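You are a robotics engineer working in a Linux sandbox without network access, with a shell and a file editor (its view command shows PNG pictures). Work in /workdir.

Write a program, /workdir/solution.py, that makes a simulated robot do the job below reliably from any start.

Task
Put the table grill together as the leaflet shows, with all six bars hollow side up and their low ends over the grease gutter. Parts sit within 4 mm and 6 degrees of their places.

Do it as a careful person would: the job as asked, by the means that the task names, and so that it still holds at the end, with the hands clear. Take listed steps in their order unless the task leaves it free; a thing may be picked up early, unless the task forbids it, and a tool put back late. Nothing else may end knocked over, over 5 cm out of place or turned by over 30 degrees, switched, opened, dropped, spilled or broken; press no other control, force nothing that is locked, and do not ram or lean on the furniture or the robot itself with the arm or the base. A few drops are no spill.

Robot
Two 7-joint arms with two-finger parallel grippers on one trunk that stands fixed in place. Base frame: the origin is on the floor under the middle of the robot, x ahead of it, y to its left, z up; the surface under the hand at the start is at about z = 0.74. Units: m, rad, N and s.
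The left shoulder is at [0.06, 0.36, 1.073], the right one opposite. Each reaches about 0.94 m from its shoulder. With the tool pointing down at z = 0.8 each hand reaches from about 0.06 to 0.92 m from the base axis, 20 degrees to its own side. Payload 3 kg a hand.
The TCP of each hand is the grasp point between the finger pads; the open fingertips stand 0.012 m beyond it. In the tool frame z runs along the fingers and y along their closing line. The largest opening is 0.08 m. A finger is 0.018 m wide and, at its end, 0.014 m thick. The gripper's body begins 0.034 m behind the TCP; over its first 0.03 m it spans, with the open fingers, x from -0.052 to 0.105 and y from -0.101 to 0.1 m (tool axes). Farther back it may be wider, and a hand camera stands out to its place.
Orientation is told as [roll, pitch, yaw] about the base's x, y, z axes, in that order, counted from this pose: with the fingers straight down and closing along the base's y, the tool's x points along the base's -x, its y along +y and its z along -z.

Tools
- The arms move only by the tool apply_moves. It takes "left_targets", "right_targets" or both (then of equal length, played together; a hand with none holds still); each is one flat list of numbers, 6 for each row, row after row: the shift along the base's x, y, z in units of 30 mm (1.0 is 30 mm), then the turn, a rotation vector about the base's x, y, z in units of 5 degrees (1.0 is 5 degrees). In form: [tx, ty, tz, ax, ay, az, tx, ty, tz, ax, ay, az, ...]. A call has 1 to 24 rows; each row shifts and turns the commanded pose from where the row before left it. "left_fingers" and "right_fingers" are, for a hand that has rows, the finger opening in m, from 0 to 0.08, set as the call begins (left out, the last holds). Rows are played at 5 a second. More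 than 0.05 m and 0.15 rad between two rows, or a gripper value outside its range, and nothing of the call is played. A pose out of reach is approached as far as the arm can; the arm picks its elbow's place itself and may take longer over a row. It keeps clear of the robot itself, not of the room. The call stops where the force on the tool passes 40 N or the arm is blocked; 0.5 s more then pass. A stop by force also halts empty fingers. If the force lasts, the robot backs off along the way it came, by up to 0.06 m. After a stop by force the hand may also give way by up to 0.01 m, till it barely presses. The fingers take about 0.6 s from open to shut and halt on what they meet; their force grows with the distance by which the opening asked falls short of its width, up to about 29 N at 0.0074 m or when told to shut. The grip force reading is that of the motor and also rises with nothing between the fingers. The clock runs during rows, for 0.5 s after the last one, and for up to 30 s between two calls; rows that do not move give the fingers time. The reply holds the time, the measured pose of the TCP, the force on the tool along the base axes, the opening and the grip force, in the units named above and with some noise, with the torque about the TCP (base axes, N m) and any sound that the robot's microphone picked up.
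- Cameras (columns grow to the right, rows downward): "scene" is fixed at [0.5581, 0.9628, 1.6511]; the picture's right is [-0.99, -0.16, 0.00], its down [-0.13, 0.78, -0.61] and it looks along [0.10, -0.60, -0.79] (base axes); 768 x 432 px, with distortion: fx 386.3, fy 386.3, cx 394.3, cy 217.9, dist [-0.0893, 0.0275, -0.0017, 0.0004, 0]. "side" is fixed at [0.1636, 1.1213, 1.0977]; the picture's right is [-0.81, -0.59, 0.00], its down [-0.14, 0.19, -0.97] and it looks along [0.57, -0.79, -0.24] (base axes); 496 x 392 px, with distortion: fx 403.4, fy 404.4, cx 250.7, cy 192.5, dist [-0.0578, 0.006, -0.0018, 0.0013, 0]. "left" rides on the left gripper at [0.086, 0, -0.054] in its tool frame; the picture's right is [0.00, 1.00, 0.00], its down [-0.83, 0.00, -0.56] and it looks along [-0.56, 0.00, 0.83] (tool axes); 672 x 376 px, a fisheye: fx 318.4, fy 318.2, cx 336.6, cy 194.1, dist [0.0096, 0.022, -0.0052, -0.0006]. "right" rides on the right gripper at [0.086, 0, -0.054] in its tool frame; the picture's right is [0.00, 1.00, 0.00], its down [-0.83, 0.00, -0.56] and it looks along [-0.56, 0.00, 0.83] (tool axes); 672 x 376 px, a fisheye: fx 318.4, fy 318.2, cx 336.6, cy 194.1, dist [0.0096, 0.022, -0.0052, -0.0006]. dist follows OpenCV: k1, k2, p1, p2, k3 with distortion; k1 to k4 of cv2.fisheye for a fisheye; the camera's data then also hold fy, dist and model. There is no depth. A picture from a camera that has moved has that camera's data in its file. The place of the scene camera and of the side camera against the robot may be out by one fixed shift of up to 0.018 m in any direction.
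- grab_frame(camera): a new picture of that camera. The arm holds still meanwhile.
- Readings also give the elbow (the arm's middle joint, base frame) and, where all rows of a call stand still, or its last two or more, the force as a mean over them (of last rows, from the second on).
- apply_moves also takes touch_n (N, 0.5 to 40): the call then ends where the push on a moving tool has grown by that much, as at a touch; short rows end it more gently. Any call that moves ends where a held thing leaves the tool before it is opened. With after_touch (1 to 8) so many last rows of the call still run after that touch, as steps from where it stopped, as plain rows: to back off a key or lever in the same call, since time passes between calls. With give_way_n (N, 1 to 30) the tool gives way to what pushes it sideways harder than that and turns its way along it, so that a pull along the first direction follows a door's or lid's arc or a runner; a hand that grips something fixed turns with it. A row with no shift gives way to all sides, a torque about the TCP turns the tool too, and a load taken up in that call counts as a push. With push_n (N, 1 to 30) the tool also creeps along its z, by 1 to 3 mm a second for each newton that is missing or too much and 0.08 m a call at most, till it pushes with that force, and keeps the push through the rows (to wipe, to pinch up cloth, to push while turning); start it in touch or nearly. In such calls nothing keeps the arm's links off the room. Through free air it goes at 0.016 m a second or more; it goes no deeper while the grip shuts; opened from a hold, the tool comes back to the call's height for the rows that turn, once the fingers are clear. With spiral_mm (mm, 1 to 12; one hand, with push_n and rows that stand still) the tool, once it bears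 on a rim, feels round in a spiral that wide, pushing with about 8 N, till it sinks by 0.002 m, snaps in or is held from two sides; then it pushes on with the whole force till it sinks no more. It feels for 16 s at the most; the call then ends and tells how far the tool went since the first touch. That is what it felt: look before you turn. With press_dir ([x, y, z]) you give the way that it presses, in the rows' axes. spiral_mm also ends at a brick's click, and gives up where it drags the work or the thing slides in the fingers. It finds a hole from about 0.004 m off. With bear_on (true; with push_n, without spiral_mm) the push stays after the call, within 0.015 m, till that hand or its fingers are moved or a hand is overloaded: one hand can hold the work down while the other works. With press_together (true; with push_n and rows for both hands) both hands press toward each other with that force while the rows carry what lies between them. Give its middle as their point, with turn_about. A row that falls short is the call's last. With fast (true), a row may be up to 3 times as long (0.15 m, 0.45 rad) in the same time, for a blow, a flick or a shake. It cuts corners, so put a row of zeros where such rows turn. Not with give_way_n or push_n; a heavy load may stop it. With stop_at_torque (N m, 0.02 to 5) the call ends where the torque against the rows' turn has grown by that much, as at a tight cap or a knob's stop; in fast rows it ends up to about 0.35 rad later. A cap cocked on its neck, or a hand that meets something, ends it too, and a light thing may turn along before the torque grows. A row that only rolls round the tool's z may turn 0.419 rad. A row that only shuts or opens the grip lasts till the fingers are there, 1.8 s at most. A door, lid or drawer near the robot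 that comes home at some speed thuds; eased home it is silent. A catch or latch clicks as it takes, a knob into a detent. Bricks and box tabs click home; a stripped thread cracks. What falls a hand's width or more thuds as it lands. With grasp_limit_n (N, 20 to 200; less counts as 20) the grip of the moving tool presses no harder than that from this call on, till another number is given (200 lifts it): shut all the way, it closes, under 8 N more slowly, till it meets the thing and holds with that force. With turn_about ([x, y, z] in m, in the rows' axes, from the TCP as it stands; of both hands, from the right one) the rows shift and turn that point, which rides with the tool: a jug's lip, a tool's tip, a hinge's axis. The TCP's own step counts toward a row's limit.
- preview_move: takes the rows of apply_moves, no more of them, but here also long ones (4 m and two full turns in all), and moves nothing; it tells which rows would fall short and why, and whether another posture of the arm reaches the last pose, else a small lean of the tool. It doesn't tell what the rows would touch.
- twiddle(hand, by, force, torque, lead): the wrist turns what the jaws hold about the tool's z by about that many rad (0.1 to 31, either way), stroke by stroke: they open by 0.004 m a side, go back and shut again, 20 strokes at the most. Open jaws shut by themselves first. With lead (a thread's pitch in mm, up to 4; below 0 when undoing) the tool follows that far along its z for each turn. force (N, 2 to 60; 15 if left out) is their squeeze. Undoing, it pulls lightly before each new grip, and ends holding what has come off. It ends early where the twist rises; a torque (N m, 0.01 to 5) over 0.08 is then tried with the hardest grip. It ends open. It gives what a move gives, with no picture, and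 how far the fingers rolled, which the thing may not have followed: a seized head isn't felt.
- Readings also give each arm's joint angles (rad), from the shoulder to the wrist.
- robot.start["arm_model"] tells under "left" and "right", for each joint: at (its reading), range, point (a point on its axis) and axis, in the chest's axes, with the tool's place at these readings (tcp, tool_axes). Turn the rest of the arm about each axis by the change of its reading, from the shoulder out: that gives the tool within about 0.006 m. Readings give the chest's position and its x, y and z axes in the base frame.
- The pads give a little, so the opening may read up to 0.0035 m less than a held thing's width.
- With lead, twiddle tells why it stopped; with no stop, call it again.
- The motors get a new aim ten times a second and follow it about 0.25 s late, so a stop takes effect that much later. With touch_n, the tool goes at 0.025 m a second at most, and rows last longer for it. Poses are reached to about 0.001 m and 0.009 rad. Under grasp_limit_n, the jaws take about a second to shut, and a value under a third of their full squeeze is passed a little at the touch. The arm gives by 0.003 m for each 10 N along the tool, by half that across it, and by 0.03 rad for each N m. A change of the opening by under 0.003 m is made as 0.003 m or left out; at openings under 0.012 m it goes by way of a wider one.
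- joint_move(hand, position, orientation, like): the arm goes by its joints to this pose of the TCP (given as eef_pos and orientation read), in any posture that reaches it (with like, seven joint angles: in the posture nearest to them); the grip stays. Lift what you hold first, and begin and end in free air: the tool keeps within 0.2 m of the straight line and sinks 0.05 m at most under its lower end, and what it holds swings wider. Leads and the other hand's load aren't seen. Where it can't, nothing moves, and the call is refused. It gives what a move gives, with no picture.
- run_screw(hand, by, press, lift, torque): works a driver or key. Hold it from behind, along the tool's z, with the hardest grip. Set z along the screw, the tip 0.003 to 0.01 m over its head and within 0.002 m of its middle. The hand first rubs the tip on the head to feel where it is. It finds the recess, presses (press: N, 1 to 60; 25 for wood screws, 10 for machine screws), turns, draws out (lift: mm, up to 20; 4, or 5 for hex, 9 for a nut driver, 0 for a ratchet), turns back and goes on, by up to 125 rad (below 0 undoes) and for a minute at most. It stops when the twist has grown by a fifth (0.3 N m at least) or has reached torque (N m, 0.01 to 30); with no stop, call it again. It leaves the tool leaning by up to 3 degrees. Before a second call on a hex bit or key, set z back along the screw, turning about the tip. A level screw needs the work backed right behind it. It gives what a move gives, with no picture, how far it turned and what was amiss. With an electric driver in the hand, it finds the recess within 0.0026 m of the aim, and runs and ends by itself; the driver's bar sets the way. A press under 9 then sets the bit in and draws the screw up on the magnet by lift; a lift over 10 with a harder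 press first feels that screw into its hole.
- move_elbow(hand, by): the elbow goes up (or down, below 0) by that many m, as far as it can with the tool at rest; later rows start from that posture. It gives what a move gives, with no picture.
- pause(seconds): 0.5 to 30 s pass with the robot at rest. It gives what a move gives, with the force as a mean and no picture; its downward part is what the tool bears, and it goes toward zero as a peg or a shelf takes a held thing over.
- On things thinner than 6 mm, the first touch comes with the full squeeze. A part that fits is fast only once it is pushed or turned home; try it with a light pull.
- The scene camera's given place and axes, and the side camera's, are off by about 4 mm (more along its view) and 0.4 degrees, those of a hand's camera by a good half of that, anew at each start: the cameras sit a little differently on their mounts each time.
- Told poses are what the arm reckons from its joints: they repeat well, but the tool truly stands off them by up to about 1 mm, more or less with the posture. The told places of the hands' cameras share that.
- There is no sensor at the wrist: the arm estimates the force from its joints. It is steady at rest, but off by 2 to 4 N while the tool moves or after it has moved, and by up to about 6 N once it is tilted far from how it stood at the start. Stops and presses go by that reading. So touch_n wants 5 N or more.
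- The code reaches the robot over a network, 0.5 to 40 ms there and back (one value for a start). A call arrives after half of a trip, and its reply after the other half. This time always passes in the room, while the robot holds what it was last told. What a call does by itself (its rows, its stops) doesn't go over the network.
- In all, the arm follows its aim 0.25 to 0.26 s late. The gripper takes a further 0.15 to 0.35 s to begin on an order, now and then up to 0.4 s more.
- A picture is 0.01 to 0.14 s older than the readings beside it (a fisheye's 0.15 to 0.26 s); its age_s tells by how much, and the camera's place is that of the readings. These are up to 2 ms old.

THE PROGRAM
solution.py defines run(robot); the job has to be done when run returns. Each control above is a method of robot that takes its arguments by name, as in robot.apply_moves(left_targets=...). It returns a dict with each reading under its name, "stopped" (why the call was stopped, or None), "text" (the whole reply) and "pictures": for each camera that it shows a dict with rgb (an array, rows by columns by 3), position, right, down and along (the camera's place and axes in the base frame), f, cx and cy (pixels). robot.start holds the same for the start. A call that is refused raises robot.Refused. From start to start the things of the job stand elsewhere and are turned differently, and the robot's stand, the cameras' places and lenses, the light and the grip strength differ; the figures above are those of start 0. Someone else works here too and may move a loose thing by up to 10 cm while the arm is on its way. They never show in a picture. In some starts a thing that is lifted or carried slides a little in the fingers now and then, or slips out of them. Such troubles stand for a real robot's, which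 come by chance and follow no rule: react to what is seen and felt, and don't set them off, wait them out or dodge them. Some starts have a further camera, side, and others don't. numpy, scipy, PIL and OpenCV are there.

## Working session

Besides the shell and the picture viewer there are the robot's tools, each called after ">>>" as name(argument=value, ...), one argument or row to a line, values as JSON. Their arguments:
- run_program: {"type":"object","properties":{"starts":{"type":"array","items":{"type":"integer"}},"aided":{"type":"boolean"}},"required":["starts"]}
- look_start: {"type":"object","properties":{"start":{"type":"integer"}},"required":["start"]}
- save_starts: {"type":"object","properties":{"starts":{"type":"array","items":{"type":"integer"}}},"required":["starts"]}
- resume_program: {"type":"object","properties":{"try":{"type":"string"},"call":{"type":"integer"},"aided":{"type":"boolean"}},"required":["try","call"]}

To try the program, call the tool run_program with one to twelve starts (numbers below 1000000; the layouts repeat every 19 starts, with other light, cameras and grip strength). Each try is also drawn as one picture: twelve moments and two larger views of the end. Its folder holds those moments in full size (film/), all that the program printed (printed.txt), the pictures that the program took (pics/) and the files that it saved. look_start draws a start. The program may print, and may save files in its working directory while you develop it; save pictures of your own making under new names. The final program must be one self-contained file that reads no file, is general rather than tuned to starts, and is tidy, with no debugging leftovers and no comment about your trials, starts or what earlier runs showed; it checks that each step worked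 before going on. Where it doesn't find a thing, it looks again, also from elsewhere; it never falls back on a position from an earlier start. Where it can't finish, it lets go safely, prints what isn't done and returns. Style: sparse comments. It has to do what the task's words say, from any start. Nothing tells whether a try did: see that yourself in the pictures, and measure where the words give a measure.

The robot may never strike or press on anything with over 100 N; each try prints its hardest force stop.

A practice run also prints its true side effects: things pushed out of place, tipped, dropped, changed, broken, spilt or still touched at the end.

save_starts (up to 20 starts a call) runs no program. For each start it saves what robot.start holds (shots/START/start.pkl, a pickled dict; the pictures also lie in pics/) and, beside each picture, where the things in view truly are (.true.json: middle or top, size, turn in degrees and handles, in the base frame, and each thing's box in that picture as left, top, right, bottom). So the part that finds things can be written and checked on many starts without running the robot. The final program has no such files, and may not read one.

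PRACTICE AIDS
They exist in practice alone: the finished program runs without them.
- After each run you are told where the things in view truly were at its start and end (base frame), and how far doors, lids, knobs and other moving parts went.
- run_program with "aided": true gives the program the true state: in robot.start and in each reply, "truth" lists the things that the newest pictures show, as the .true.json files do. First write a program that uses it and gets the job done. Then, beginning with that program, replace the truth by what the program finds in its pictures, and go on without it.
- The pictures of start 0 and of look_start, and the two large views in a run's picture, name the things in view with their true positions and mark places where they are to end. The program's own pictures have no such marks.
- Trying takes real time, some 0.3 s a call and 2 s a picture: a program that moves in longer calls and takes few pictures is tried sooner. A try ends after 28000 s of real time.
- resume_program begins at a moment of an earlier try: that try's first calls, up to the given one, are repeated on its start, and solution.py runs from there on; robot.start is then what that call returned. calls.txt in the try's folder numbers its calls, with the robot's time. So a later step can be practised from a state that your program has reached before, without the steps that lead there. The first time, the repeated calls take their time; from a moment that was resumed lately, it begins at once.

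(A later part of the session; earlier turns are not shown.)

```bash
cd /workdir && cat src/b_shapes.py src/c_parts.py src/g_plan.py
```

```text
def box_cloud(half, spacing):
    """Points on a box's surface."""
    axes = [np.linspace(-h, h, int(np.ceil(2 * h / spacing)) + 1) for h in half]
    grid = np.stack(np.meshgrid(*axes), -1).reshape(-1, 3)
    return grid[(np.abs(grid) > half - 1e-9).any(1)]


class Shape:
    """Solid boxes, and samples of edges: point, direction, both faces' normals, and whether the picture gets
    brighter (1) or darker (-1) outwards, on the shape's outline and within it."""

    def __init__(self, boxes, edges=()):
        self.boxes, self.edges = boxes, np.reshape(edges, (-1, 14))
        self.frames = np.array([inv(frame) for frame, _ in boxes])
        self.halves = np.array([half for _, half in boxes])
        self.points, self.tangents, self.n1, self.n2, self.shades = np.split(self.edges, [3, 6, 9, 12], axis=1)

    def cloud(self):
        return np.vstack([carry(frame, box_cloud(half, 3.5 * MM)) for frame, half in self.boxes])

    def in_boxes(self, points):
        return carry(self.frames, points)

    def contains(self, points):
        return (np.abs(self.in_boxes(points)) < self.halves[:, None]).all(2).any(0)

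    def cuts(self, eye, points, near=0.0, far=1.0, margin=0.0):
        """Which rays from the eye meet the shape between these fractions of the way to the points."""
        start = self.in_boxes(eye[None])
        ray = self.in_boxes(points) - start
        ray[np.abs(ray) < 1e-12] = 1e-12
        half = self.halves[:, None] + margin
        a, b = (-half - start) / ray, (half - start) / ray
        return (np.maximum(np.minimum(a, b).max(2), near) < np.minimum(np.maximum(a, b).min(2), far)).any(0)


def joined(items):
    """One shape from (shape, pose) pairs."""
    edges = [np.c_[carry(T, s.points), np.hstack([v @ T[:3, :3].T for v in (s.tangents, s.n1, s.n2)]), s.shades]
             for s, T in items]
    return Shape([(T @ frame, half) for s, T in items for frame, half in s.boxes], np.vstack(edges))


class Sketch:
    """Builds a shape from measures in mm."""

    def __init__(self):
        self.boxes, self.lines = [], []

    def solid(self, lo, hi, frame=np.eye(4)):
        lo, hi = np.array(lo) * MM, np.array(hi) * MM
        self.boxes.append((frame @ shift(*(lo + hi) / 2), np.abs(hi - lo) / 2))

    def prism(self, outline, axis, lo, hi):
        """Edges of an anticlockwise outline that is drawn out along an axis."""
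        u, v, w = np.eye(3)[[i for i in range(3) if i != axis] + [axis]]
        corners = [a * u + b * v for a, b in outline]
        sides = [unit(b - a) for a, b in zip(corners, corners[1:] + corners[:1])]
        normals = [s @ v * u - s @ u * v for s in sides]
        for i, a in enumerate(corners):
            b = corners[(i + 1) % len(corners)]
            self.lines += [(a + lo * w, b + lo * w, normals[i], -w, 0), (a + hi * w, b + hi * w, normals[i], w, 0)]
            if sides[i] @ normals[i - 1] < -0.5:
                self.lines.append((a + lo * w, a + hi * w, normals[i - 1], normals[i], 0))

    def block(self, lo, hi):
        lo, hi = np.minimum(lo, hi), np.maximum(lo, hi)
        self.solid(lo, hi)
        self.prism([(lo[0], lo[1]), (hi[0], lo[1]), (hi[0], hi[1]), (lo[0], hi[1])], 2, lo[2], hi[2])

    def ring(self, length, width, z, level, inward, shade=0, corner=0.0):
        """The edges between a level face, which looks up (1) or down (-1), and four walls with rounded corners."""
        corners = np.array([(-length, -width, z), (length, -width, z), (length, width, z), (-length, width, z)])
        for a, b in zip(corners, np.roll(corners, -1, 0)):
            along = unit(b - a)
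            self.lines.append((a + corner * along, b - corner * along, level * UP, inward * np.cross(UP, along), shade))

    def shape(self, spacing=4.0, dark=False):
        rows = []
        for a, b, n1, n2, shade in self.lines:
            length = np.linalg.norm(b - a)
            count = int(np.clip(length / spacing, 2, 36)) if length > 4.5 else 0
            rows += [np.r_[(a + (b - a) * s / length) * MM, (b - a) / length, n1, n2, dark, shade]
                     for s in np.linspace(2.2, length - 2.2, count)]
        s = Shape(self.boxes, rows)
        probes = (s.n1 + s.n2, s.n1 - 0.3 * s.n2, s.n2 - 0.3 * s.n1)
        front, *sides = (s.contains(s.points + 0.4 * MM * probe) for probe in probes)
        return Shape(self.boxes, s.edges[~front & (sides[0] == sides[1])])
def brazier_shape(length=118.0, width=83.0, wall=4.0, foot=21.0, floor=24.0, front=62.0, rear=80.0, top=98.0,
                  slot_y=60.0, slot=4.0, front_seat=74.0, rear_seat=82.0, hook_x=75.0, hook_w=7.0,
                  hook_z=58.0, hook_y=119.0, lip=67.0):
    """x along the rails, y from the hooks to the rear wall, z up from the table."""
    s = Sketch()
    inner = length - wall
    s.solid((-length, -width, foot), (length, width, floor))
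    s.block((-inner, -width, foot), (inner, wall - width, front))
    s.block((-inner, width - wall, foot), (inner, width, rear))
    steps = [(-width, top), (-slot_y - slot, front_seat), (-slot_y + slot, top),
             (slot_y - slot, rear_seat), (slot_y + slot, top), (width, top)]
    spans = [(a, b, z) for (a, z), (b, _) in zip(steps, steps[1:])]
    outline = [(-width, foot), (width, foot)] + [p for a, b, z in spans[::-1] for p in ((b, z), (a, z))]
    s.ring(inner, width - wall, floor, 1, 1)
    for side in (-1, 1):
        lo, hi = sorted((side * inner, side * length))
        s.prism(outline, 0, lo, hi)
        for a, b, z in spans:
            s.solid((lo, a, foot), (hi, b, z))
        x = side * hook_x
        s.block((x - hook_w, 3 - hook_y, hook_z - 4), (x + hook_w, -width, hook_z))
        s.block((x - hook_w, -hook_y, hook_z - 4), (x + hook_w, 3 - hook_y, lip))
        s.solid((side * 138, -45, 52), (side * 154, 45, 68))
        for y in (-62, 62):
            s.solid((side * 90, y - 8, 0), (side * 106, y + 8, foot))
    return s.shape(dark=True)


def tray_shape(length, width, height, corner, wall=2.2, floor=5.5):
    """The floor is given as high as the rounding at the walls' foot makes it look."""
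    s = Sketch()
    s.solid((-length, -width, 0), (length, width, floor))
    for side in (-1, 1):
        s.solid((-length, side * width, 0), (length, side * (width - wall), height))
        s.solid((side * length, -width, 0), (side * (length - wall), width, height))
    s.ring(length, width, 0, -1, -1, 0, corner)
    s.ring(length, width, height, 1, -1, 0, corner)
    s.ring(length - wall, width - wall, height, 1, 1, -1, corner - wall)
    s.ring(length - 4.1, width - 4.1, floor, 1, 1, 1, corner - 4.1)
    return s.shape(1.6)


def rail_shape(length=128.0, half=3.0, top=42.0, depth=9.0, ear=12.0, body=113.0, foot=109.0):
    s = Sketch()
    notches = [p for x in np.arange(90, -91, -36) for p in ((x + depth, top), (x, top - depth), (x - depth, top))]
    end = [(foot, 0), (body, 7), (body, ear), (length, ear), (length, top)]
    s.prism(end + notches + [(-x, z) for x, z in end[::-1]], 1, -half, half)
    s.solid((-foot, -half, 0), (foot, half, ear))
    s.solid((-length, -half, ear), (length, half, top - depth))
    for x in np.arange(-108, 109, 36):
        s.solid((x - 9, -half, top - depth), (x + 9, half, top))
    return s.shape(3.0)


def bar_shape(length=95.0, edge=12.0, rim=3.3):
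    """x along the bar, z up from the keel of the V."""
    s = Sketch()
    section = [(0, 0), (edge, edge), (edge, edge + rim), (0, rim), (-edge, edge + rim), (-edge, edge)]
    s.prism(section, 0, -length, length)
    leg, sheet = edge * 2 ** 0.5, rim / 2 ** 0.5
    s.solid((-length, 0, 0), (length, leg, sheet), turn(x=45 * DEG))
    s.solid((-length, 0, 0), (length, sheet, leg), turn(x=45 * DEG))
    for side in (-1, 1):
        s.solid((-length, side * (edge - 0.3), edge), (length, side * edge, edge + rim))
    return s.shape(2.5, dark=True)


def rail_stand_shape():
    s = Sketch()
    s.block((-95, -50, 0), (95, 50, 10))
    for x, y, side in itertools.product((-75, 75), (-25, 25), (-1, 1)):
        s.block((x - 12, y + side * 3.5, 10), (x + 12, y + side * 15.5, 24))
    return s.shape()


def bar_stand_shape():
    s = Sketch()
    s.solid((-70, -120, 0), (70, 120, 8))
    for x in (-60, 60):
        s.solid((x - 6, -120, 8), (x + 6, 120, 20))
        for y in range(-120, 121, 40):
            s.solid((x - 6, max(y - 12, -120), 20), (x + 6, min(y + 12, 120), 28))
    return Shape(s.boxes)


def hand_shape(opening):
    s = Sketch()
    gap = opening / 2 / MM
    for side in (-1, 1):
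        s.solid((-9, side * gap, -6), (9, side * (gap + 14), 11))
        s.solid((-9, side * (gap + 8), -14), (9, side * (gap + 19), -6))
        s.solid((-10, side * (gap + 12), -24), (10, side * (gap + 24), -14))
        s.solid((-11, side * (gap + 4), -34), (11, side * (gap + 27), -24))
    s.solid((-28, -101, -130), (28, 101, -34))
    return Shape(s.boxes)


def fingertip_edges(opening):
    """Points, directions and the way out of the dark pad, in the tool frame, of the fingertips' edges in view."""
    lines = [((9, 2, 8.85), (9, 7.7, 8.85), (0, 0, 1)), ((9, 9.2, -4.7), (9, 9.2, 7.3), (0, 1, 0)),
             ((9, 14.1, -4.7), (9, 14.1, 7.3), (0, 0, 0)), ((9, 3, -6.2), (9, 7.7, -6.2), (0, 0, 0)),
             ((-8.4, 2, -6.2), (-8.4, 7.2, -6.2), (-1, 0, 0)), ((-6.4, 8.2, -6.2), (7, 8.2, -6.2), (0, 1, 0))]
    one = np.array(lines) * MM
    one[:, :2, 1] += opening / 2
    start, end, outward = np.vstack([one, one * (1, -1, 1)]).swapaxes(0, 1)
    points = np.linspace(start, end, 8, axis=1).reshape(-1, 3)
    return points, np.repeat(unit(end - start), 8, axis=0), np.repeat(unit(outward), 8, axis=0)


BRAZIER = brazier_shape()
PAN = tray_shape(101.7, 54.7, 26.9, 6.0)
GUTTER = tray_shape(109.7, 13.7, 18.8, 4.1)
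RAIL = rail_shape()
BAR = bar_shape()
RAIL_STAND = rail_stand_shape()
BAR_STAND = bar_stand_shape()
RAIL_SEATS = [shift(0, y, 0.010) for y in (-0.025, 0.025)]
BAR_SEATS = [shift(0, y, 0.021) for y in np.linspace(-0.1, 0.1, 6)]

# The places in the brazier's frame, as the leaflet shows them.
PAN_PLACE = shift(0, 0, 0.024)
RAIL_PLACES = [shift(0, 0.060, 0.070), shift(0, -0.060, 0.062)]
GUTTER_PLACE = shift(0, -0.0995, 0.058)
BAR_PLACES = [shift(x, -0.012, 0.0984) @ turn(x=np.arctan2(8, 120)) @ turn(z=90 * DEG)
              for x in np.linspace(-0.09, 0.09, 6)]


def outline(x, y, z, centre=(0, 0)):
    return box_cloud(np.array([x, y, 0]) * MM, 0.012) + np.array([*centre, z]) * MM


FOOTPRINT = np.vstack([outline(124, 89, 5), outline(160, 51, 46), outline(115, 20, 48, (0, -105))])
FEET = outline(106, 70, 0)
GUTTER_ROOM = outline(122, 26, 5)
PINCHES = [shift(x * MM, y * MM, z * MM) @ turn(z=yaw * DEG) @ turn(x=lean * DEG) @ DOWNWARD for lean in (0, -14, 14)
           for x, y, z, yaw in [(0, -81, 57, 0), (-35, -81, 57, 0), (35, -81, 57, 0), (0, 81, 72, 0),
                                (-116, 0, 90, 90), (116, 0, 90, 90)]]
DIP = shift(z=0.011) @ turn(x=50 * DEG) @ turn(z=-90 * DEG) @ TIPS @ shift(0.009)
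DIP_OPENING = 0.04


@functools.lru_cache(None)
def built_up(kind, without=None):
    """The brazier's relief with the parts up to this kind in their places."""
    return Relief([(BRAZIER, np.eye(4))] + [(k.shape, place) for k in KINDS[:KINDS.index(kind) + 1]
                                            for i, place in enumerate(k.places) if (k, i) != (kind, without)])


@functools.lru_cache(None)
def placings(kind, place):
    """Tool poses for a place, in the brazier's frame, and the cost of having to let go above it."""
    tools = kind.places[place] @ HALF_TURNS[:, None] @ kind.grips
    rise = built_up(kind, place).overlap(tools, kind.hand)
    return tools, np.where(rise < kind.drop, np.clip(rise + 2 * MM, 0, None) * 100, np.inf)


def strain(arm, tools):
    """A cost that grows near the arm's limits and is infinite beyond them."""
    slack, twist = arm.slack(tools), arm.heading(tools)[1]
    cost = np.clip(1 - slack / 0.02, 0, 1) ** 2 + 0.2 * (twist / arm.TWIST) ** 2
    return np.where((slack > 0) & (twist < arm.TWIST), cost, np.inf)


class Planner:
    """Chooses arms and grips, and where the brazier has to stand for them."""

    BLOCKED = 100.0
    DRAG = 3.0
    CLEARING = 4.0
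    OVERHUNG = 6.0

    def __init__(self, scene, arms):
        self.scene, self.arms = scene, arms
        self.gutter = next((part for part in scene.todo(GUTTER_KIND) if part.carrier is None), None)
        self.reliefs = {}

    def around(self, part):
        if part not in self.reliefs:
            later = KINDS[KINDS.index(part.kind):] + [None]
            self.reliefs[part] = self.scene.relief([t for t in self.scene.loose() if t is not part and t.kind in later])
        return self.reliefs[part]

    def pick_costs(self, kind, pose, around, brazier):
        """Costs by arm, half turn and grip."""
        tools = pose @ HALF_TURNS[:, None] @ kind.grips
        costs = np.array([strain(arm, tools) for arm in self.arms])
        near = np.isfinite(costs).any(0)
        overlap = np.zeros(near.shape)
        overlap[near] = np.maximum(around.overlap(tools[near], kind.slim_hand),
                                   built_up(kind, 0).overlap(inv(brazier) @ tools[near], kind.slim_hand))
        overhung = built_up(kind, 0).overlap(inv(brazier) @ pose, kind.rim) > 0
        return np.where(overlap < -1 * MM, costs + self.OVERHUNG * overhung, np.inf)

    def way_out(self, part):
        """The shortest level shift that takes a part out from under whatever overhangs it."""
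        around = self.scene.relief([thing for thing in self.scene.things if thing is not part])
        shifts = np.array([shift(far * np.cos(way), far * np.sin(way))
                           for far in np.arange(0, 0.08, 0.01) for way in np.arange(16) * np.pi / 8])
        return shifts[np.argmax(around.overlap(shifts @ part.pose, part.kind.rim) < 0.01)]

    def shunned(self, part, grips):
        """Costs by arm, half turn and grip for being like a grip that has failed on the part."""
        costs = np.zeros((2, 2, len(grips)))
        for arm, failed in part.failed_grips:
            apart = (HALF_TURNS[:, None] @ grips - failed)[..., :3, :] * (1, 1, 1, 25)
            costs[self.arms.index(arm)] += 2 * np.exp(-(apart ** 2).sum((2, 3)))
        return costs

    def place_costs(self, kind, place, brazier):
        tools, costs = placings(kind, place)
        return np.array([strain(arm, brazier @ tools) + costs + kind.costs for arm in self.arms])

    def pairing(self, kind, brazier):
        """Pairs the parts of a kind with its free places: a list of (cost, part, place)."""
        parts, places = self.scene.todo(kind), self.scene.free_places(kind)
        picks = [self.pick_costs(kind, part.pose, self.around(part), brazier).min(1) for part in parts]
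        puts = [self.place_costs(kind, place, brazier).min(1) for place in places]
        table = np.reshape([min((a + b).min(), self.BLOCKED) for a in picks for b in puts], (len(parts), len(places)))
        return [(table[i, j], parts[i], places[j]) for i, j in zip(*linear_sum_assignment(table))]

    def drag(self, goal):
        """The best (cost, arm, grip) for sliding the brazier to the goal."""
        brazier = self.scene.brazier.pose
        way = unit(inv(brazier)[:2, :2] @ (goal - brazier)[:2, 3])
        options = [(np.inf, None, None)]
        for arm, grip in itertools.product(self.arms, self.pinches):
            lever = abs(grip[0, 3] * way[1] - grip[1, 3] * way[0])
            cost = strain(arm, np.array([brazier, goal]) @ grip).max() + (lever / 0.07) ** 2 + 50 * (1 + grip[2, 2])
            options.append((cost, arm, grip))
        return min(options, key=lambda option: option[0])

    def pinches(self):
        scene = self.scene
        riders = scene.riders(scene.brazier)
        grips = PINCHES + [part.seat @ shift(x, 0, 0.032) @ DOWNWARD for part in riders
                           if part.kind is RAIL_KIND and part.place is not None for x in np.arange(-0.09, 0.1, 0.018)]
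        grips = np.array([grip @ half for grip in grips for half in HALF_TURNS])
        relief = scene.relief(scene.loose() + [scene.brazier] + riders)
        return grips[relief.overlap(scene.brazier.pose @ grips, hand_cloud(0.016, slim=True)) < 0]

    def runs_into(self, relief, goal):
        """Whether the brazier would meet something on its way. It may move off from what is close to it."""
        start = self.scene.brazier.pose
        near = relief.overlap(np.linspace(start, goal, int(np.linalg.norm(goal - start) / 0.01) + 2), FOOTPRINT) > 0
        return near[3 * near[0]:].any()

    def clearing(self):
        """The cost of setting the gutter aside."""
        picks = self.pick_costs(GUTTER_KIND, self.gutter.pose, self.around(self.gutter), self.scene.brazier.pose)
        return self.CLEARING if np.isfinite(picks).any() else np.inf

    def judge(self, goal, in_the_way):
        """The cost of the rest of the job with the brazier at the goal, and whether the gutter must be set aside."""
        total, clear = 0.0, False
        for rank, kind in enumerate(KINDS):
            costs = [cost for cost, _, _ in self.pairing(kind, goal)]
            if kind is GUTTER_KIND and self.gutter:
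                if goal is not self.scene.brazier.pose:
                    overshot = shift(*0.012 * unit((self.gutter.pose - goal)[:2, 3])) @ goal
                    costs = [max(costs[0], self.pairing(kind, overshot)[0][0])]
                aside = min(self.place_costs(kind, 0, goal).min(), self.BLOCKED) + self.clearing
                clear = in_the_way or aside < costs[0]
                costs = [aside] if clear else costs
            total += sum(cost * (1 if cost < self.BLOCKED else 7 ** (3 - rank)) for cost in costs)
        return total, clear

    def stations(self):
        """Places for the brazier, the best first: (cost, pose, whether the gutter must be set aside)."""
        scene, here = self.scene, self.scene.brazier.pose
        fixed = scene.relief([thing for thing in scene.loose() if thing is not self.gutter])
        gutter = self.gutter and scene.relief([self.gutter])
        cost, clear = self.judge(here, False)
        found = [(cost, here, clear)]
        for dx, dy in itertools.product(np.arange(-0.28, 0.09, 0.02), np.arange(-0.16, 0.17, 0.02)):
            goal, length = shift(dx, dy) @ here, np.hypot(dx, dy)
            if length < 0.03 or not 0.03 < scene.inside_edge(carry(goal, FEET)) < 0.23 or self.runs_into(fixed, goal):
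                continue
            effort = self.DRAG + 5 * length + self.drag(goal)[0]
            if effort < cost:
                rest, clear = self.judge(goal, gutter and self.runs_into(gutter, goal))
                found.append((effort + rest, goal, clear))
        return sorted([station for station in found if station[0] < np.inf], key=lambda station: station[0])

    def transfer(self, part, pick_costs, place_costs):
        """The best (cost, arm, grip in the part's frame, half turn at the place)."""
        total = pick_costs[:, :, None] + place_costs[:, None]
        arm, before, after, grip = np.unravel_index(total.argmin(), total.shape)
        return total.min(), self.arms[arm], HALF_TURNS[before] @ part.kind.grips[grip], HALF_TURNS[before ^ after]

    def next_step(self):
        """The next arm, part, grip and berth, or None if no part can be done from here."""
        scene, brazier = self.scene, self.scene.brazier.pose
        kind = scene.todo()[0].kind
        pairs = [pair for pair in self.pairing(kind, brazier) if pair[0] < self.BLOCKED]
        if not pairs:
            return None
        _, part, place = min(pairs, key=lambda pair: (scene.neighbours(pair[1]), pair[0]))
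        picks = self.pick_costs(kind, part.pose, self.around(part), brazier) + self.shunned(part, kind.grips)
        _, arm, grip, half = self.transfer(part, picks, self.place_costs(kind, place, brazier))
        return arm, part, grip, Berth(kind.places[place] @ half, scene.brazier, place)

    def destination(self, arm, part, goal):
        """The goal for a held part if the arm reaches it, else another free place, if there is one."""
        scene, kind = self.scene, part.kind
        others = [Berth(kind.places[place] @ half, scene.brazier, place)
                  for place in scene.free_places(kind) for half in HALF_TURNS if kind is scene.todo()[0].kind]
        around = scene.relief([thing for thing in scene.things if thing is not part])
        for berth in [] if part.askew else [goal] + others:
            tool = berth.pose @ inv(part.seat)
            if arm.reaches(tool, 5 * MM) and around.overlap(tool, kind.slim_hand) < kind.drop + 3 * MM:
                return berth
        return None

    def touch(self, bar):
        """An arm, and a tool pose in the bar's frame with the fingertips on its edges."""
        options = []
        for x, tilt, half in itertools.product(np.linspace(-0.04, 0.04, 5), range(-30, 31, 10), HALF_TURNS):
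            touch = half @ shift(x, 0, BAR_KIND.top) @ turn(y=tilt * DEG) @ TIPS @ shift(np.sign(tilt) * 0.009)
            awkward = (x / 0.04) ** 2 + (tilt / 15) ** 2
            options += [(strain(arm, bar.pose @ touch) + awkward, arm, touch) for arm in self.arms]
        return min(options, key=lambda option: option[0])[1:]

    def regrip(self, tray, goal):
        """An arm, a shallow grip on a tray that is near its goal, and the tool's pose to come down at."""
        scene, kind = self.scene, tray.kind
        grips = shift(z=kind.top - 0.008 - carry(kind.grips, np.array([[0, 0, 0.012]]))[..., 2].min()) @ kind.grips
        both = HALF_TURNS[:, None] @ grips
        starts, ends = tray.pose @ both, goal @ both
        aside = ((ends - starts)[..., :3, 3] * starts[..., :3, 1]).sum(-1, keepdims=True)
        starts[..., :3, 3] += np.clip(aside, -3 * MM, 3 * MM) * starts[..., :3, 1]
        around = scene.relief([thing for thing in scene.things if thing is not tray])
        overlap = np.maximum(around.overlap(starts, kind.hand), around.overlap(ends, kind.hand))
        costs = np.array([strain(arm, starts) for arm in self.arms]) + self.shunned(tray, grips)
        costs += kind.costs + 500 * np.clip(overlap + 4 * MM, 0, None)
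        arm, half, grip = np.unravel_index(costs.argmin(), costs.shape)
        return self.arms[arm], both[half, grip], starts[half, grip]

    def draw_out(self):
        """An arm, a leaning pose with its fingertips in the gutter, and the shift that brings it into the open."""
        scene, gutter = self.scene, self.gutter
        around, hand = scene.relief([thing for thing in scene.things if thing is not gutter]), hand_cloud(DIP_OPENING)
        options = [(np.inf, None)]
        for half, far in itertools.product(HALF_TURNS, (0.03, 0.045, 0.06, 0.075)):
            way = shift(*-far * (gutter.pose @ half)[:3, 1])
            end = way @ gutter.pose
            if scene.inside_edge(carry(end, GUTTER.points)) < 0.02 or around.overlap(end, GUTTER_ROOM) > 0:
                continue
            after = self.pick_costs(GUTTER_KIND, end, self.around(gutter), scene.brazier.pose) + GUTTER_KIND.costs
            for arm, x in itertools.product(self.arms, np.linspace(-0.03, 0.03, 5)):
                dip = half @ shift(x) @ DIP
                tools = np.array([gutter.pose, end]) @ dip
                if around.overlap(tools, hand).max() < -2 * MM:
                    options.append((strain(arm, tools).max() + after.min() + 30 * abs(x) + 10 * far, (arm, dip, way)))
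        return min(options, key=lambda option: option[0])[1]

    def set_aside(self, goal):
        """Arm, grip and a free spot for the gutter, from which it can be hung once the brazier is at the goal."""
        scene, gutter, here = self.scene, self.gutter, self.scene.brazier.pose
        others = [(thing.shape, thing.pose) for thing in scene.loose() if thing is not gutter]
        around = Relief(others, TABLE_Z)
        taken = Relief(others + [(BRAZIER, pose) for pose in (here, (here + goal) / 2, goal)], TABLE_Z)
        picks = self.pick_costs(GUTTER_KIND, gutter.pose, around, here)
        hangs = self.place_costs(GUTTER_KIND, 0, goal)
        span = [thing.pose[1, 3] for thing in scene.things]
        options = [(np.inf, None)]
        for x, y, yaw in itertools.product(np.arange(0.036, 0.26, 0.02), np.arange(min(span), max(span), 0.03),
                                           (0, 45, 90, 135)):
            spot = shift(x + scene.front[0] + scene.front[1] * y, y, TABLE_Z) @ turn(z=yaw * DEG)
            margin = scene.inside_edge(carry(spot, GUTTER.points))
            if margin < 0.02 or taken.overlap(spot, GUTTER_ROOM) > 0:
                continue
            puts = self.pick_costs(GUTTER_KIND, spot, around, here) + GUTTER_KIND.costs
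            cost, arm, grip, half = self.transfer(gutter, picks, puts)
            overshot = shift(*0.02 * unit((spot - goal)[:2, 3])) @ goal
            cost += self.transfer(gutter, self.pick_costs(GUTTER_KIND, spot, around, overshot), hangs)[0]
            cost += 2 * np.linalg.norm((spot - gutter.pose)[:2, 3]) + 0.02 / margin
            options.append((cost, (arm, grip, spot @ half)))
        return min(options, key=lambda option: option[0])[1]
```

```bash
cd /workdir && cat src/f_scene.py src/h_lookout.py; cat exp/common.py exp/trace.py; ls; ls tries 2>/dev/null | tail -5
```

```text
def hand_cloud(opening, slim=False):
    """Points on the hand's underside, in the tool frame. Slim fingers stand for ones that go into a narrow gap."""
    def patch(xs, ys, z):
        return [(x, y, z) for x in xs for y in ys]

    gap = opening / 2 / MM
    points = []
    for z, across in ((12, [7] if slim else [1, 7, 13]), (-12, [12 if slim else 19]), (-22, [18 if slim else 24])):
        points += patch((-8, 0, 8), [side * (gap + y) for y in across for side in (-1, 1)], z)
    points += patch(np.linspace(-24, 24, 7), np.linspace(-100, 100, 27), -34)
    points += patch((-32, 32), np.linspace(-104, 104, 14), -42) + patch((-24, 0, 24), (-106, 106), -44)
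    points += patch((-54,), np.linspace(-30, 30, 9), -50)
    points += patch(np.linspace(70, 110, 6), np.linspace(-20, 20, 6), -42)
    return np.array(points) * MM


class Relief:
    """The height of a set of shapes over the ground plane of their frame."""

    CELL = 0.002

    def __init__(self, items, ground=0.0):
        points = np.vstack([carry(pose, shape.cloud) for shape, pose in items])
        self.low = points[:, :2].min(0) - 4 * self.CELL
        cells = np.round((points[:, :2] - self.low) / self.CELL).astype(int)
        heights = np.full(cells.max(0) + 5, ground, np.float32)
        np.maximum.at(heights, tuple(cells.T), points[:, 2])
        self.heights = cv2.dilate(heights, np.ones((3, 3)))

    def depths(self, poses, cloud):
        points, last = carry(poses, cloud), np.array(self.heights.shape) - 1
        cells = np.clip(((points[..., :2] - self.low) / self.CELL + 0.5).astype(int), 0, last)
        return self.heights[cells[..., 0], cells[..., 1]] - points[..., 2]

    def overlap(self, poses, cloud):
        """How far the cloud would have to rise from each pose to come clear."""
        return self.depths(poses, cloud).max(-1)


TIPS = DOWNWARD @ shift(z=-0.012)


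class Kind:
    """A sort of part: the ways to hold it, and its places in the brazier's frame."""

    def __init__(self, name, shape, places, play, walls, lever, tip, gap, width, drop, hover, ends=()):
        self.name, self.shape, self.places, self.play = name, shape, places, play
        self.gap, self.width, self.drop, self.hover = gap * MM, width * MM, drop * MM, hover * MM
        self.hand, self.slim_hand = hand_cloud(self.gap), hand_cloud(self.gap, slim=True)
        half, self.top = shape.points.max(0)[[0, 2]]
        self.rim = box_cloud((shape.points.max(0) + 3 * MM) * (1, 1, 0), 0.006) + self.top * UP
        own = Relief([(shape, np.eye(4))], -1.0)
        options = [(shift(x * MM, 0, tip * MM) @ turn(z=90 * DEG) @ TIPS, 3.0) for x in ends]
        for x, y, tilt in itertools.product(np.arange(-0.084, 0.085, 0.012), walls, range(-30, 31, 10)):
            grip = shift(x, y * MM, (tip + 0.1 * abs(tilt)) * MM) @ turn(y=tilt * DEG) @ TIPS
            if abs(x) < lever * MM and own.overlap(grip, self.hand[self.hand[:, 2] < -0.03]) < -3 * MM:
                end_unseen = half + x > 0.078
                options.append((grip, (1.25 * x / lever / MM) ** 2 + (tilt / 25) ** 2 + 1.0 * end_unseen))
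        self.grips, self.costs = map(np.array, zip(*options))


PAN_KIND = Kind("coal pan", PAN, [PAN_PLACE], spread(4, 4, 0.3, 0, 0, 2), (-53.5, 53.5),
                lever=62, tip=13, gap=12, width=2.9, drop=5, hover=50)
RAIL_KIND = Kind("rail", RAIL, RAIL_PLACES, spread(3, 0.7, 0.3, 0.5, 0, 0.3), (0,),
                 lever=38, tip=18, gap=18, width=6, drop=2, hover=42)
GUTTER_KIND = Kind("gutter", GUTTER, [GUTTER_PLACE], spread(4, 1.5, 0.3, 0, 0, 0.7), (-12.5, 12.5),
                   lever=86, tip=7, gap=11, width=2.9, drop=4, hover=25, ends=(-108.5, 108.5))
BAR_KIND = Kind("bar", BAR, BAR_PLACES, spread(4, 0.3, 0.3, 0, 0, 0.1), (0,),
                lever=74, tip=7.5, gap=27, width=23.5, drop=15, hover=25)
KINDS = [PAN_KIND, RAIL_KIND, GUTTER_KIND, BAR_KIND]
HALF_TURNS = np.array([np.eye(4), turn(z=np.pi)])
ROUGHLY = spread(4, 4, 0.7, 0, 0, 1.5)


def facing(goal, pose):
    """The goal, turned round if that brings it nearer to the pose. Each part looks the same both ways."""
    return goal @ HALF_TURNS[int(goal[:3, 0] @ pose[:3, 0] < 0)]


def close(pose, goal, mm, degrees):
    miss = to_vector(inv(facing(goal, pose)) @ pose)
    return np.linalg.norm(miss[:3]) < mm * MM and np.linalg.norm(miss[3:]) < degrees * DEG


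def either_way(shape, guess, views, doubt, blockers):
    return max((Fit(shape, guess @ half, views, doubt, blockers) for half in HALF_TURNS), key=lambda fit: fit.merit)


class Thing:
    """Something that lies on the table, or in its seat on a carrier: a stand, the brazier or a hand."""

    def __init__(self, name, shape, kind=None, seat=None, carrier=None):
        self.name, self.shape, self.kind, self.seat, self.carrier = name, shape, kind, seat, carrier
        self.place, self.lost, self.askew, self.corrections, self.failed_grips = None, seat is None, False, 0, []

    @property
    def pose(self):
        return self.seat if self.carrier is None else self.carrier.pose @ self.seat

    @property
    def held(self):
        return isinstance(self.carrier, Arm)

    def sits(self, mm, degrees):
        return self.place is not None and close(self.seat, self.kind.places[self.place], mm, degrees)

    def put(self, pose, carrier=None):
        self.seat, self.carrier = pose if carrier is None else inv(carrier.pose) @ pose, carrier


class Berth:
    """Where a part is to go: a seat on the table or on a carrier, which may be one of its kind's places."""

    def __init__(self, seat, carrier=None, place=None):
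        self.seat, self.carrier, self.place = seat, carrier, place

    pose = Thing.pose


class Scene:
    """What is known of the things on the table."""

    def __init__(self):
        self.front = None
        self.brazier = Thing("brazier", BRAZIER)
        self.stands = [Thing("bar stand", BAR_STAND), Thing("rail stand", RAIL_STAND)]
        self.parts = [Thing("coal pan", PAN, PAN_KIND)]
        self.parts += [Thing("rail", RAIL, RAIL_KIND, seat, self.stands[1]) for seat in RAIL_SEATS]
        self.parts += [Thing("gutter", GUTTER, GUTTER_KIND)]
        self.parts += [Thing("bar", BAR, BAR_KIND, seat, self.stands[0]) for seat in BAR_SEATS]
        self.things = [self.brazier] + self.stands + self.parts
        self.berths = {kind: [Berth(part.seat, part.carrier) for part in self.todo(kind) if part.carrier]
                       + [Berth(seat, self.brazier, i) for i, seat in enumerate(kind.places)] for kind in KINDS}

    def todo(self, kind=None):
        return [part for part in self.parts if part.place is None and kind in (None, part.kind)]

    def held(self):
        return [part for part in self.parts if part.held]

    def astray(self):
        """The placed parts that are off and can still be got at."""
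        placed = [part for part in self.parts if part.place is not None]
        return [part for part in placed if part.kind is placed[-1].kind and part.corrections < 5
                and not part.sits(2.0 + 0.4 * part.corrections, 3)]

    def free_places(self, kind):
        return sorted(set(range(len(kind.places))) - {part.place for part in self.parts if part.kind is kind})

    def riders(self, carrier):
        return [part for part in self.parts if part.carrier is carrier and not part.lost]

    def whole(self, thing, without=()):
        """The shape of a thing with what it carries."""
        riders = [(part.shape, part.seat) for part in self.riders(thing) if part not in without]
        return joined([(thing.shape, np.eye(4))] + riders)

    def blockers(self, *seen):
        """Shapes and poses of what is known to stand round the things that are looked at."""
        return [(thing.shape, thing.pose) for thing in self.things if not thing.held
                and not any(other and (other.lost or other in seen) for other in (thing, thing.carrier))]

    def neighbours(self, part):
        return sum(np.linalg.norm((other.pose - part.pose)[:3, 3]) < 0.045 for other in self.parts) - 1

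    def loose(self):
        """The things that stay behind when the brazier is moved."""
        return self.stands + [part for part in self.parts if part.carrier in [None] + self.stands]

    def relief(self, things):
        return Relief([(thing.shape, thing.pose) for thing in things], TABLE_Z)

    def inside_edge(self, points):
        return (points[..., 0] - self.front[0] - self.front[1] * points[..., 1]).min(-1)

    def search(self, thing, plan):
        """Where the pictures seem to show a lost thing, the best guess first."""
        shape, others = self.whole(thing), self.blockers(thing)
        taken = others and Relief(others, TABLE_Z)

        def free(pose):
            points = carry(pose, shape.points)
            inside = self.inside_edge(points[:, None])
            return -0.12 < inside.min() and inside.max() < 0.52 and not (
                taken and np.mean(taken.depths(pose, shape.points) > 0.006) > 0.15)

        berths = [Berth(pose) for pose in plan.candidates(shape, shift(z=TABLE_Z), 10, free)]
        berths += [berth for berth in self.berths.get(thing.kind, [])
                   if not any(other is thing.shape and close(pose, berth.pose, 15, 180) for other, pose in others)]
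        found = []
        for berth in berths:
            points = carry(berth.pose, shape.points[::5])
            shown = {view: view.sees(points, others).mean() for view in plan.views}
            view = max(shown, key=lambda view: shown[view] - np.linalg.norm(view.eye - berth.pose[:3, 3]))
            if shown[view] > max(0.3, 0 if berth.carrier else 0.7 * view.sees(points).mean()):
                fit = either_way(shape, berth.pose, [view], ROUGHLY, others)
                found.append((fit.merit, berth if berth.carrier else Berth(fit.pose)))
        return [berth for merit, berth in sorted(found, key=lambda item: -item[0]) if merit > 0.9]
SEEN = 0.65


class Lookout:
    """Keeps the scene in step with what the hands' cameras show."""

    def __init__(self, robot):
        self.arms = [Arm(robot, "left"), Arm(robot, "right")]
        self.scene, self.overview = Scene(), None

    def use(self, arm):
        for other in self.arms:
            if other is not arm and np.linalg.norm((other.pose - other.home)[:3, 3]) > 0.03:
                other.travel(other.home)
        if arm:
            arm.unwind()

    def peer(self, x, ys, distance, arm=None):
        """Pictures of points on the table from above, by default with the arm that is handiest."""
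        riders, middle = self.scene.riders, np.array([x, np.mean(ys), TABLE_Z])
        arm = arm or min(self.arms, key=lambda arm: np.linalg.norm(arm.shoulder - middle) - 0.2 * len(riders(arm)))
        self.use(arm)
        views = []
        for y in ys:
            views.append(arm.overlook(np.array([x, y, TABLE_Z]), DOWNWARD, None if riders(arm) else 0.08, distance))
            views[-1].load = [(part.shape, part.pose) for part in riders(arm)]
        return views

    def scan(self, x, arm):
        return self.peer(x, (0.56, 0.27) if arm.side > 0 else (-0.26, 0.02), 0.38, arm)

    def survey(self):
        first, views = [arm.look() for arm in self.arms], []
        for arm, start in zip(self.arms, first):
            own = self.scan(0.72, arm)
            views += own
            for opening in (0.03, 0.05, 0.015):
                arm.fingers(opening)
                own.append(arm.look())
                if calibrate([start] + own):
                    break
        self.scene.front, self.overview = table_front(first + views), Plan(views)

    def plans(self, thing):
        """Ever more pictures to search for a thing in, beginning where it was last seen."""
        if thing.seat is None:
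            yield self.overview
        else:
            last = thing.pose[:2, 3]
            yield Plan(self.peer(last[0], last[1] + np.array([-0.06, 0.06]), 0.36), last - 0.18, last + 0.18)
        for x in (0.76, 0.66, 0.82):
            self.overview = Plan([view for arm in self.arms for view in self.scan(x, arm)])
            yield self.overview

    def find(self, thing):
        scene = self.scene
        for plan, aside in zip(self.plans(thing), (0, 0.07, -0.07, 0)):
            for berth in scene.search(thing, plan)[:4]:
                views = self.peer(berth.pose[0, 3], [berth.pose[1, 3] + aside], 0.3)
                fit = either_way(scene.whole(thing), berth.pose, views, ROUGHLY, scene.blockers(thing))
                if fit.support > SEEN:
                    thing.put(fit.pose, berth.carrier)
                    thing.place, thing.lost = berth.place, False
                    return
        raise Stuck(f"the {thing.name} could not be found")

    def locate(self, thing, views, doubted=()):
        """Updates the pose of something that stands on the table from the last view, and lines up the others.
        The doubted parts on it have no say."""
        scene, before = self.scene, thing.pose
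        doubt = spread(3, 3, 0.7, 0, 0, 1) if len(views) == 1 else spread(2, 2, 0.7, 0, 0, 0.5)
        blockers = scene.blockers(thing) + [(part.shape, part.pose) for part in doubted]
        fit = Fit(scene.whole(thing, doubted), shift(z=TABLE_Z - before[2, 3]) @ before, views[-1:], doubt, blockers)
        if fit.support < SEEN:
            thing.lost = True
            raise Trouble(f"the {thing.name} is no longer where it was")
        thing.put(fit.pose)
        for view in views[:-1]:
            view.tool = fit.pose @ inv(before) @ view.tool

    def watch(self, view):
        """Makes sure that the things which a picture shows well have not been moved."""
        scene = self.scene
        for thing in scene.things:
            if thing.carrier is None and thing.shape.edges.size + len(scene.riders(thing)):
                shape = scene.whole(thing)
                if view.sees(carry(thing.pose, shape.points)).mean() > 0.6:
                    self.locate(thing, [view])

    def measure(self, part, views, doubt):
        """Updates the seat of a part on its carrier. Tells whether it was seen there."""
        fit = Fit(part.shape, part.pose, views, doubt, self.scene.blockers(part))
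        if fit.support > SEEN:
            part.put(fit.pose, part.carrier)
        return fit.support > SEEN

    def check_hold(self, arm, part):
        if arm.opening < 1.2 * MM:
            part.put(part.pose)
            part.lost = True
            raise Trouble(f"the {part.name} has left the fingers")

    def look_holding(self, arm, part):
        """Takes a picture, and updates how the part lies in the fingers."""
        self.check_hold(arm, part)
        view, blockers, pivot = arm.look(), self.scene.blockers(), inv(part.seat)
        steady = Fit(part.shape, part.pose, [view], spread(1.5, 0.3, 0.7, 1, 0.7, 0.3), blockers, 8, pivot)
        slid = Fit(part.shape, part.pose, [view], spread(6, 0.4, 4, 3, 6, 0.3), blockers, 32, pivot)
        jump = abs((inv(steady.pose) @ slid.pose)[0, 3]) / MM
        fit = slid if slid.merit > steady.merit + 0.1 + 0.04 * jump else steady
        if steady.count > 15:
            if fit.support < 0.5:
                part.askew = True
                raise Trouble(f"the {part.name} lies askew in the fingers")
            part.put(fit.pose, arm)
        view.load = [(part.shape, part.pose)]
        return view

    def inspect(self, arm, parts):
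        """Measures how parts sit, the most doubtful one being first; from two sides where one seems to be off."""
        views, centre = [], np.mean([part.pose[:3, 3] for part in parts], axis=0)
        for yaw in (0, -40 * DEG * np.sign(wrap(arm.heading(arm.pose)[0] + arm.side))):
            views.append(arm.overlook(centre, turn(z=yaw) @ arm.pose))
            self.locate(self.scene.brazier, views, parts[:1])
            unseen = [part for part in parts if not self.measure(part, views, part.kind.play)]
            parts = [part for part in parts if part in unseen or not part.sits(1.5, 2)]
            if not parts:
                return
        for part in unseen:
            part.place, part.lost = None, True
np.set_printoptions(suppress=True,precision=1,linewidth=200)
RAIL_SET = joined([(RAIL_STAND, np.eye(4))] + [(RAIL, seat) for seat in RAIL_SEATS])
BAR_SET = joined([(BAR_STAND, np.eye(4))] + [(BAR, seat) for seat in BAR_SEATS])
def yaw_of(T): return np.arctan2(T[1, 0], T[0, 0])
def tpose(c,yaw,z=0.74): return shift(c[0],c[1],z)@turn(z=yaw*DEG)
def things(robot,cams=('scene',)):
    T=[]
    for c in cams: T+=robot.grab_frame(camera=c).get('truth',[])
    return T
def truelayout(T0):
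    T=[]
    for t in T0:
        if not any(o['name']==t['name'] and o['centre']==t['centre'] for o in T): T.append(t)
    g=lambda n:[t for t in T if t['name']==n];L={}
    t=g('table brazier')[0];L['brazier']=tpose(t['centre'],t['yaw'])@shift(y=0.018)
    t=g('coal pan')[0];L['pan']=tpose(t['centre'],t['yaw'])
    t=g('grease gutter')[0];L['gutter']=tpose(t['centre'],t['yaw'])
    r=g('notched rail');L['rails']=tpose(np.mean([t['centre'] for t in r],0),r[0]['yaw'])
    r=g('grill bar');L['bars']=tpose(np.mean([t['centre'] for t in r],0),r[0]['yaw']+90)
    return L
def fmt(T):
    v=to_vector(T);return '%s %s'%((v[:3]/MM).round(1),(v[3:]/DEG).round(1))
def grip(x,y,z,tilt): return shift(x*MM,y*MM,z*MM)@turn(y=tilt*DEG)@DOWNWARD
import json,pickle
LOG=[]
_look=Arm.look
def look(self):
    v=_look(self);LOG.append(dict(arm=self.name,tool=self.pose.tolist(),opening=self.opening,mount=self.mount.tolist()));json.dump(LOG,open('log.json','w'));return v
Arm.look=look
import time,traceback
T0=time.time()
_Fit=Fit.__init__
NAMES={id(BRAZIER):'brazier',id(PAN):'pan',id(GUTTER):'gutter',id(RAIL):'rail',id(BAR):'bar',id(BAR_SET):'barset',id(RAIL_SET):'railset'}
OUT=open('trace.txt','w')
JOB=[]
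NCALL=[0]
def say(*a): print(*a,file=OUT,flush=True)
_whole=Scene.whole
def whole(self,thing,*a):
    s=_whole(self,thing,*a);s.label=NAMES.get(id(thing.shape),thing.name)+'+';return s
Scene.whole=whole
def finit(self,shape,guess,views,doubt,*a,**k):
    _Fit(self,shape,guess,views,doubt,*a,**k)
    name=getattr(shape,'label',None) or NAMES.get(id(shape),'set')
    say('     fit',name,'v',[getattr(v,'n',-1) for v in views],'d',fmt(inv(guess)@self.pose),'sup %.2f n %d'%(self.support,self.count),'m %.2f'%self.merit)
    FITS.append(dict(shape=name.rstrip('+'),views=[getattr(v,'n',-1) for v in views],pose=self.pose.tolist(),support=float(self.support)));json.dump(FITS,open('fits.json','w'))
FITS=[]
Fit.__init__=finit
_look2=Arm.look
def look2(self):
    v=_look2(self);v.n=len(LOG)-1
    if TRUTH:
        LOG[-1]['truth']=[[t['name'],t['centre'],t['yaw'],t.get('tilt'),t.get('foot_top_z')] for t in TRUTH[0]]
        for p in (JOB[0].scene.riders(self) if JOB and JOB[0].scene else []):
            c=[t for t in TRUTH[0] if p.name.split()[-1] in t['name']]
            mid=carry(p.pose,[0,0,p.kind.top/2])
            if c: t=min(c,key=lambda t:np.linalg.norm(t['centre']-mid));c=np.array(t['centre']);say('   truth held',v.n,p.name,(carry(inv(self.pose),c)/MM).round(1),'off',(((c-mid)@p.pose[:3,:3])/MM).round(1),'tilt',t['tilt'],'h',round((t['foot_top_z'][1]-t['foot_top_z'][0])/MM))
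    return v
TRUTH=[]
Arm.look=look2
_play=Arm.play
def play(self,poses,opening=None,touch=None):
    ok=_play(self,poses,opening,touch)
    e=inv(poses[-1])@self.pose
    if not ok or opening is not None or touch or np.linalg.norm(e[:3,3])>0.0015: say('       play',NCALL[0],self.name,'ok' if ok else 'STOP',touch,'miss',fmt(e),'F',FORCE.get(self.name),'w %.1f'%(self.opening/MM))
    return ok
Arm.play=play
def show(x):
    if isinstance(x,Berth): return 'berth(%s %s %s)'%(x.carrier and x.carrier.name,x.place,fmt(x.seat))
    if isinstance(x,list): return str([show(y) for y in x])
    return x.name if hasattr(x,'name') else fmt(x) if isinstance(x,np.ndarray) and x.shape==(4,4) else str(x)[:30]
def snapshot():
    j=JOB[0]
    if j.scene.front is None: return
    S=j.scene;idx={id(t):i for i,t in enumerate(S.things)};idx.update({id(a):a.name for a in j.arms})
    SNAPS.append(dict(v=1,call=NCALL[0],view=len(LOG),front=list(S.front),mounts=[a.mount.tolist() for a in j.arms],things=[dict(seat=None if t.seat is None else t.seat.tolist(),carrier=idx.get(id(t.carrier)),place=t.place,lost=bool(t.lost)) for t in S.things]))
    for k in ('goal','origin'):
        b=getattr(j,k,None);SNAPS[-1][k]=b and [b.seat.tolist(),idx.get(id(b.carrier)),b.place and int(b.place)]
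    r=j.arms[0].robot.start;SNAPS[-1]['extra']=json.loads(json.dumps({k:r[k] for k in ('arm_model','chest position')},default=lambda a:a.tolist()))
    json.dump(SNAPS,open('snaps.json','w'))
SNAPS=[];Q={};FORCE={}
def traced(name):
    f=getattr(Job,name)
    def g(self,*a,**k):
        if not JOB: JOB.append(self)
        say(name,' '.join(show(x) for x in a),'call %d t %.0f cpu %.0f'%(NCALL[0],time.time()-T0,time.process_time()),'q',*[np.round(q,1) for q in Q.values()]);snapshot()
        try: return f(self,*a,**k)
        except (Trouble,Stuck) as e:
            if not hasattr(e,'said'): e.said=1;say('!!',type(e).__name__,e)
            raise
        finally:
            if name=='inspect':
                for p in a[1]:
                    if p.place is not None: say('  => error',p.name,p.place,fmt(min((inv(p.kind.places[p.place])@p.seat@h for h in HALF_TURNS),key=lambda T:-T[0,0])))
    setattr(Job,name,g)
for n in ('survey','find','pick','place','let_go','inspect','drag','arrange','finish','nudge','adjust','hand_over','put_back'):
    if hasattr(Job,n): traced(n)
class Spy:
    def __init__(s,r): s.r=r;s.start=r.start;s.Refused=r.Refused
    def __getattr__(s,n):
        f=getattr(s.r,n)
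        def g(**k):
            NCALL[0]+=1;r=f(**k)
            if 'truth' in r and n=='grab_frame': TRUTH[:]=[r['truth']]
            Q.update({a:r[a+'_joint angles'] for a in ('left','right') if a+'_joint angles' in r})
            FORCE.update({a:np.array(r[a+'_contact_force']) for a in ('left','right') if a+'_contact_force' in r})
            if r.get('stopped'): say('       stopped',NCALL[0],str(r['stopped'])[:200])
            for l in r.get('text','').split('\n'):
                if any(w in l.lower() for w in ('sound','thud','click','hear','short')): say('       text',NCALL[0],l[:200])
            return r
        return g
_run=run
def run(robot):
    try: _run(Spy(robot))
    except Exception: say(traceback.format_exc());print(traceback.format_exc()[-300:])
    print('real %.0f cpu %.0f'%(time.time()-T0,time.process_time()))
dev
exp
pics
runs
shots
solution.py
src
start0
```

```bash
cd /workdir && ls runs | tail -8; for d in runs/044*; do echo $d; ls $d | head; done; grep -n -B14 -A8 "stopped.*40\|STOP None" runs/044*177*/trace.txt | cut -c1-220 | head -80
```

```text
044_start176
044_start177
044_start181
044_start185
044_start187
044_start189
045_start177
045_start185
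runs/044_start176
calls.txt
film
film.png
fits.json
log.json
pics
printed.txt
snaps.json
solution.py
trace.txt
runs/044_start177
calls.txt
film
film.png
fits.json
log.json
pics
printed.txt
snaps.json
solution.py
trace.txt
runs/044_start181
calls.txt
film
film.png
fits.json
log.json
pics
printed.txt
snaps.json
solution.py
trace.txt
runs/044_start185
calls.txt
film
film.png
fits.json
log.json
pics
printed.txt
snaps.json
solution.py
trace.txt
runs/044_start187
calls.txt
film
film.png
fits.json
log.json
pics
printed.txt
snaps.json
solution.py
trace.txt
runs/044_start189
calls.txt
film
film.png
fits.json
log.json
pics
printed.txt
snaps.json
solution.py
trace.txt
210-     fit gutter+ v [24] d [-2.1  1.   0. ] [-0.   0.  -0.1] sup 0.46 n 194 m 0.82
211-     fit gutter+ v [24] d [ 2.1 -1.   0. ] [ 0.  -0.  -0.1] sup 0.46 n 194 m 0.82
212-       play 68 left ok None miss [ 0.  -1.   0.7] [-0.1 -0.1 -0. ] F [-0.5 -0.9  2.4] w 79.9
213-     fit gutter+ v [25] d [ 0.1 -0.3  0.2] [ 0. -0.  0.] sup 0.86 n 200 m 1.72
214-     fit gutter+ v [25] d [-0.1  0.3  0.2] [-0.  0.  0.] sup 0.86 n 200 m 1.72
215-arrange  call 69 t 152 cpu 28 q [0.2 0.3 0.1 1.9 0.1 1.2 0.3] [-0.1 -0.4 -0.4  2.5 -0.2  1.  -0.4]
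216-drag left [-35. -81.  57.] [  0. 180.   0.] [791.7 150.5 739.9] [ -0.   -0.  -88.5] call 69 t 156 cpu 32 q [0.2 0.3 0.1 1.9 0.1 1.2 0.3] [-0.1 -0.4 -0.4  2.5 -0.2  1.  -0.4]
217-       play 70 left ok None miss [-0.4  0.2  0.1] [-0.1 -0.1  0. ] F [-0.4 -0.8  1.4] w 15.5
218-     fit brazier+ v [26] d [-0.2  0.1 -0.4] [ 0. -0. -0.] sup 0.93 n 277 m 1.82
219-     fit gutter+ v [26] d [ 0.5 -0.9 -0.5] [0. 0. 0.] sup 0.75 n 197 m 1.33
220-       play 73 left ok 7.0 miss [-0.5  0.2  0.3] [-0.3  0.1  0.1] F [ 0.2 -0.4  0.8] w 15.5
221-     fit brazier+ v [27] d [-0.7  0.1  0.1] [ 0.  -0.   0.1] sup 0.96 n 124 m 1.95
222-       play 75 left ok 7.0 miss [-0.4 -0.  -0.4] [-0.3  0.1  0.2] F [ 1.1 -0.3  1.2] w 15.5
223-       play 76 left ok None miss [-0.2 -0.   0.7] [0.1 0.  0.1] F [0.8 0.2 1.1] w 4.1
224:       stopped 77 stopped in row 3 (left hand): the force on the tool passed its limit at 40 N (the readings are from after the stop); the commanded pose is now the measured one
225:       play 77 left STOP None miss [ 18.8 -33.2   0.6] [0.2 0.1 0. ] F [ 2.2 -1.8  1.2] w 4.1
226-       play 78 left ok None miss [-0. -0.  0.] [ 0. -0.  0.] F [-0.1 -1.2  1.2] w 15.9
227-     fit brazier+ v [28] d [-0.4  0.  -0.6] [ 0.  -0.  -0.1] sup 0.96 n 291 m 1.90
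228-arrange  call 81 t 174 cpu 32 q [ 0.2  0.7  0.2  1.2 -0.4  1.4 -1.1] [-0.1 -0.4 -0.4  2.5 -0.2  1.  -0.4]
229-pick left gutter [-43.9 -12.5  20.3] [  -0. -160.   -0.] berth(None None [772.  619.6 740. ] [ -0.  -0. -90.]) call 81 t 178 cpu 36 q [ 0.2  0.7  0.2  1.2 -0.4  1.4 -1.1] [-0.1 -0.4 -0.4  2.5 -0.2  1.  -0.4]
230-       play 82 left ok None miss [ 0.6 -0.5  0.5] [-0.  0.  0.] F [-1.  -1.3  1.5] w 10.7
231-     fit gutter+ v [29] d [-1.   0.5 -0.1] [-0. -0. -0.] sup 0.94 n 190 m 1.89
232-       play 85 left ok 7.0 miss [0.7 0.2 0.1] [ 0.  -0.2 -0. ] F [ 0.2 -1.8  2.1] w 10.7
233-     fit gutter+ v [30] d [-0.   0.6 -0.2] [-0. -0.  0.] sup 0.88 n 82 m 1.69
```

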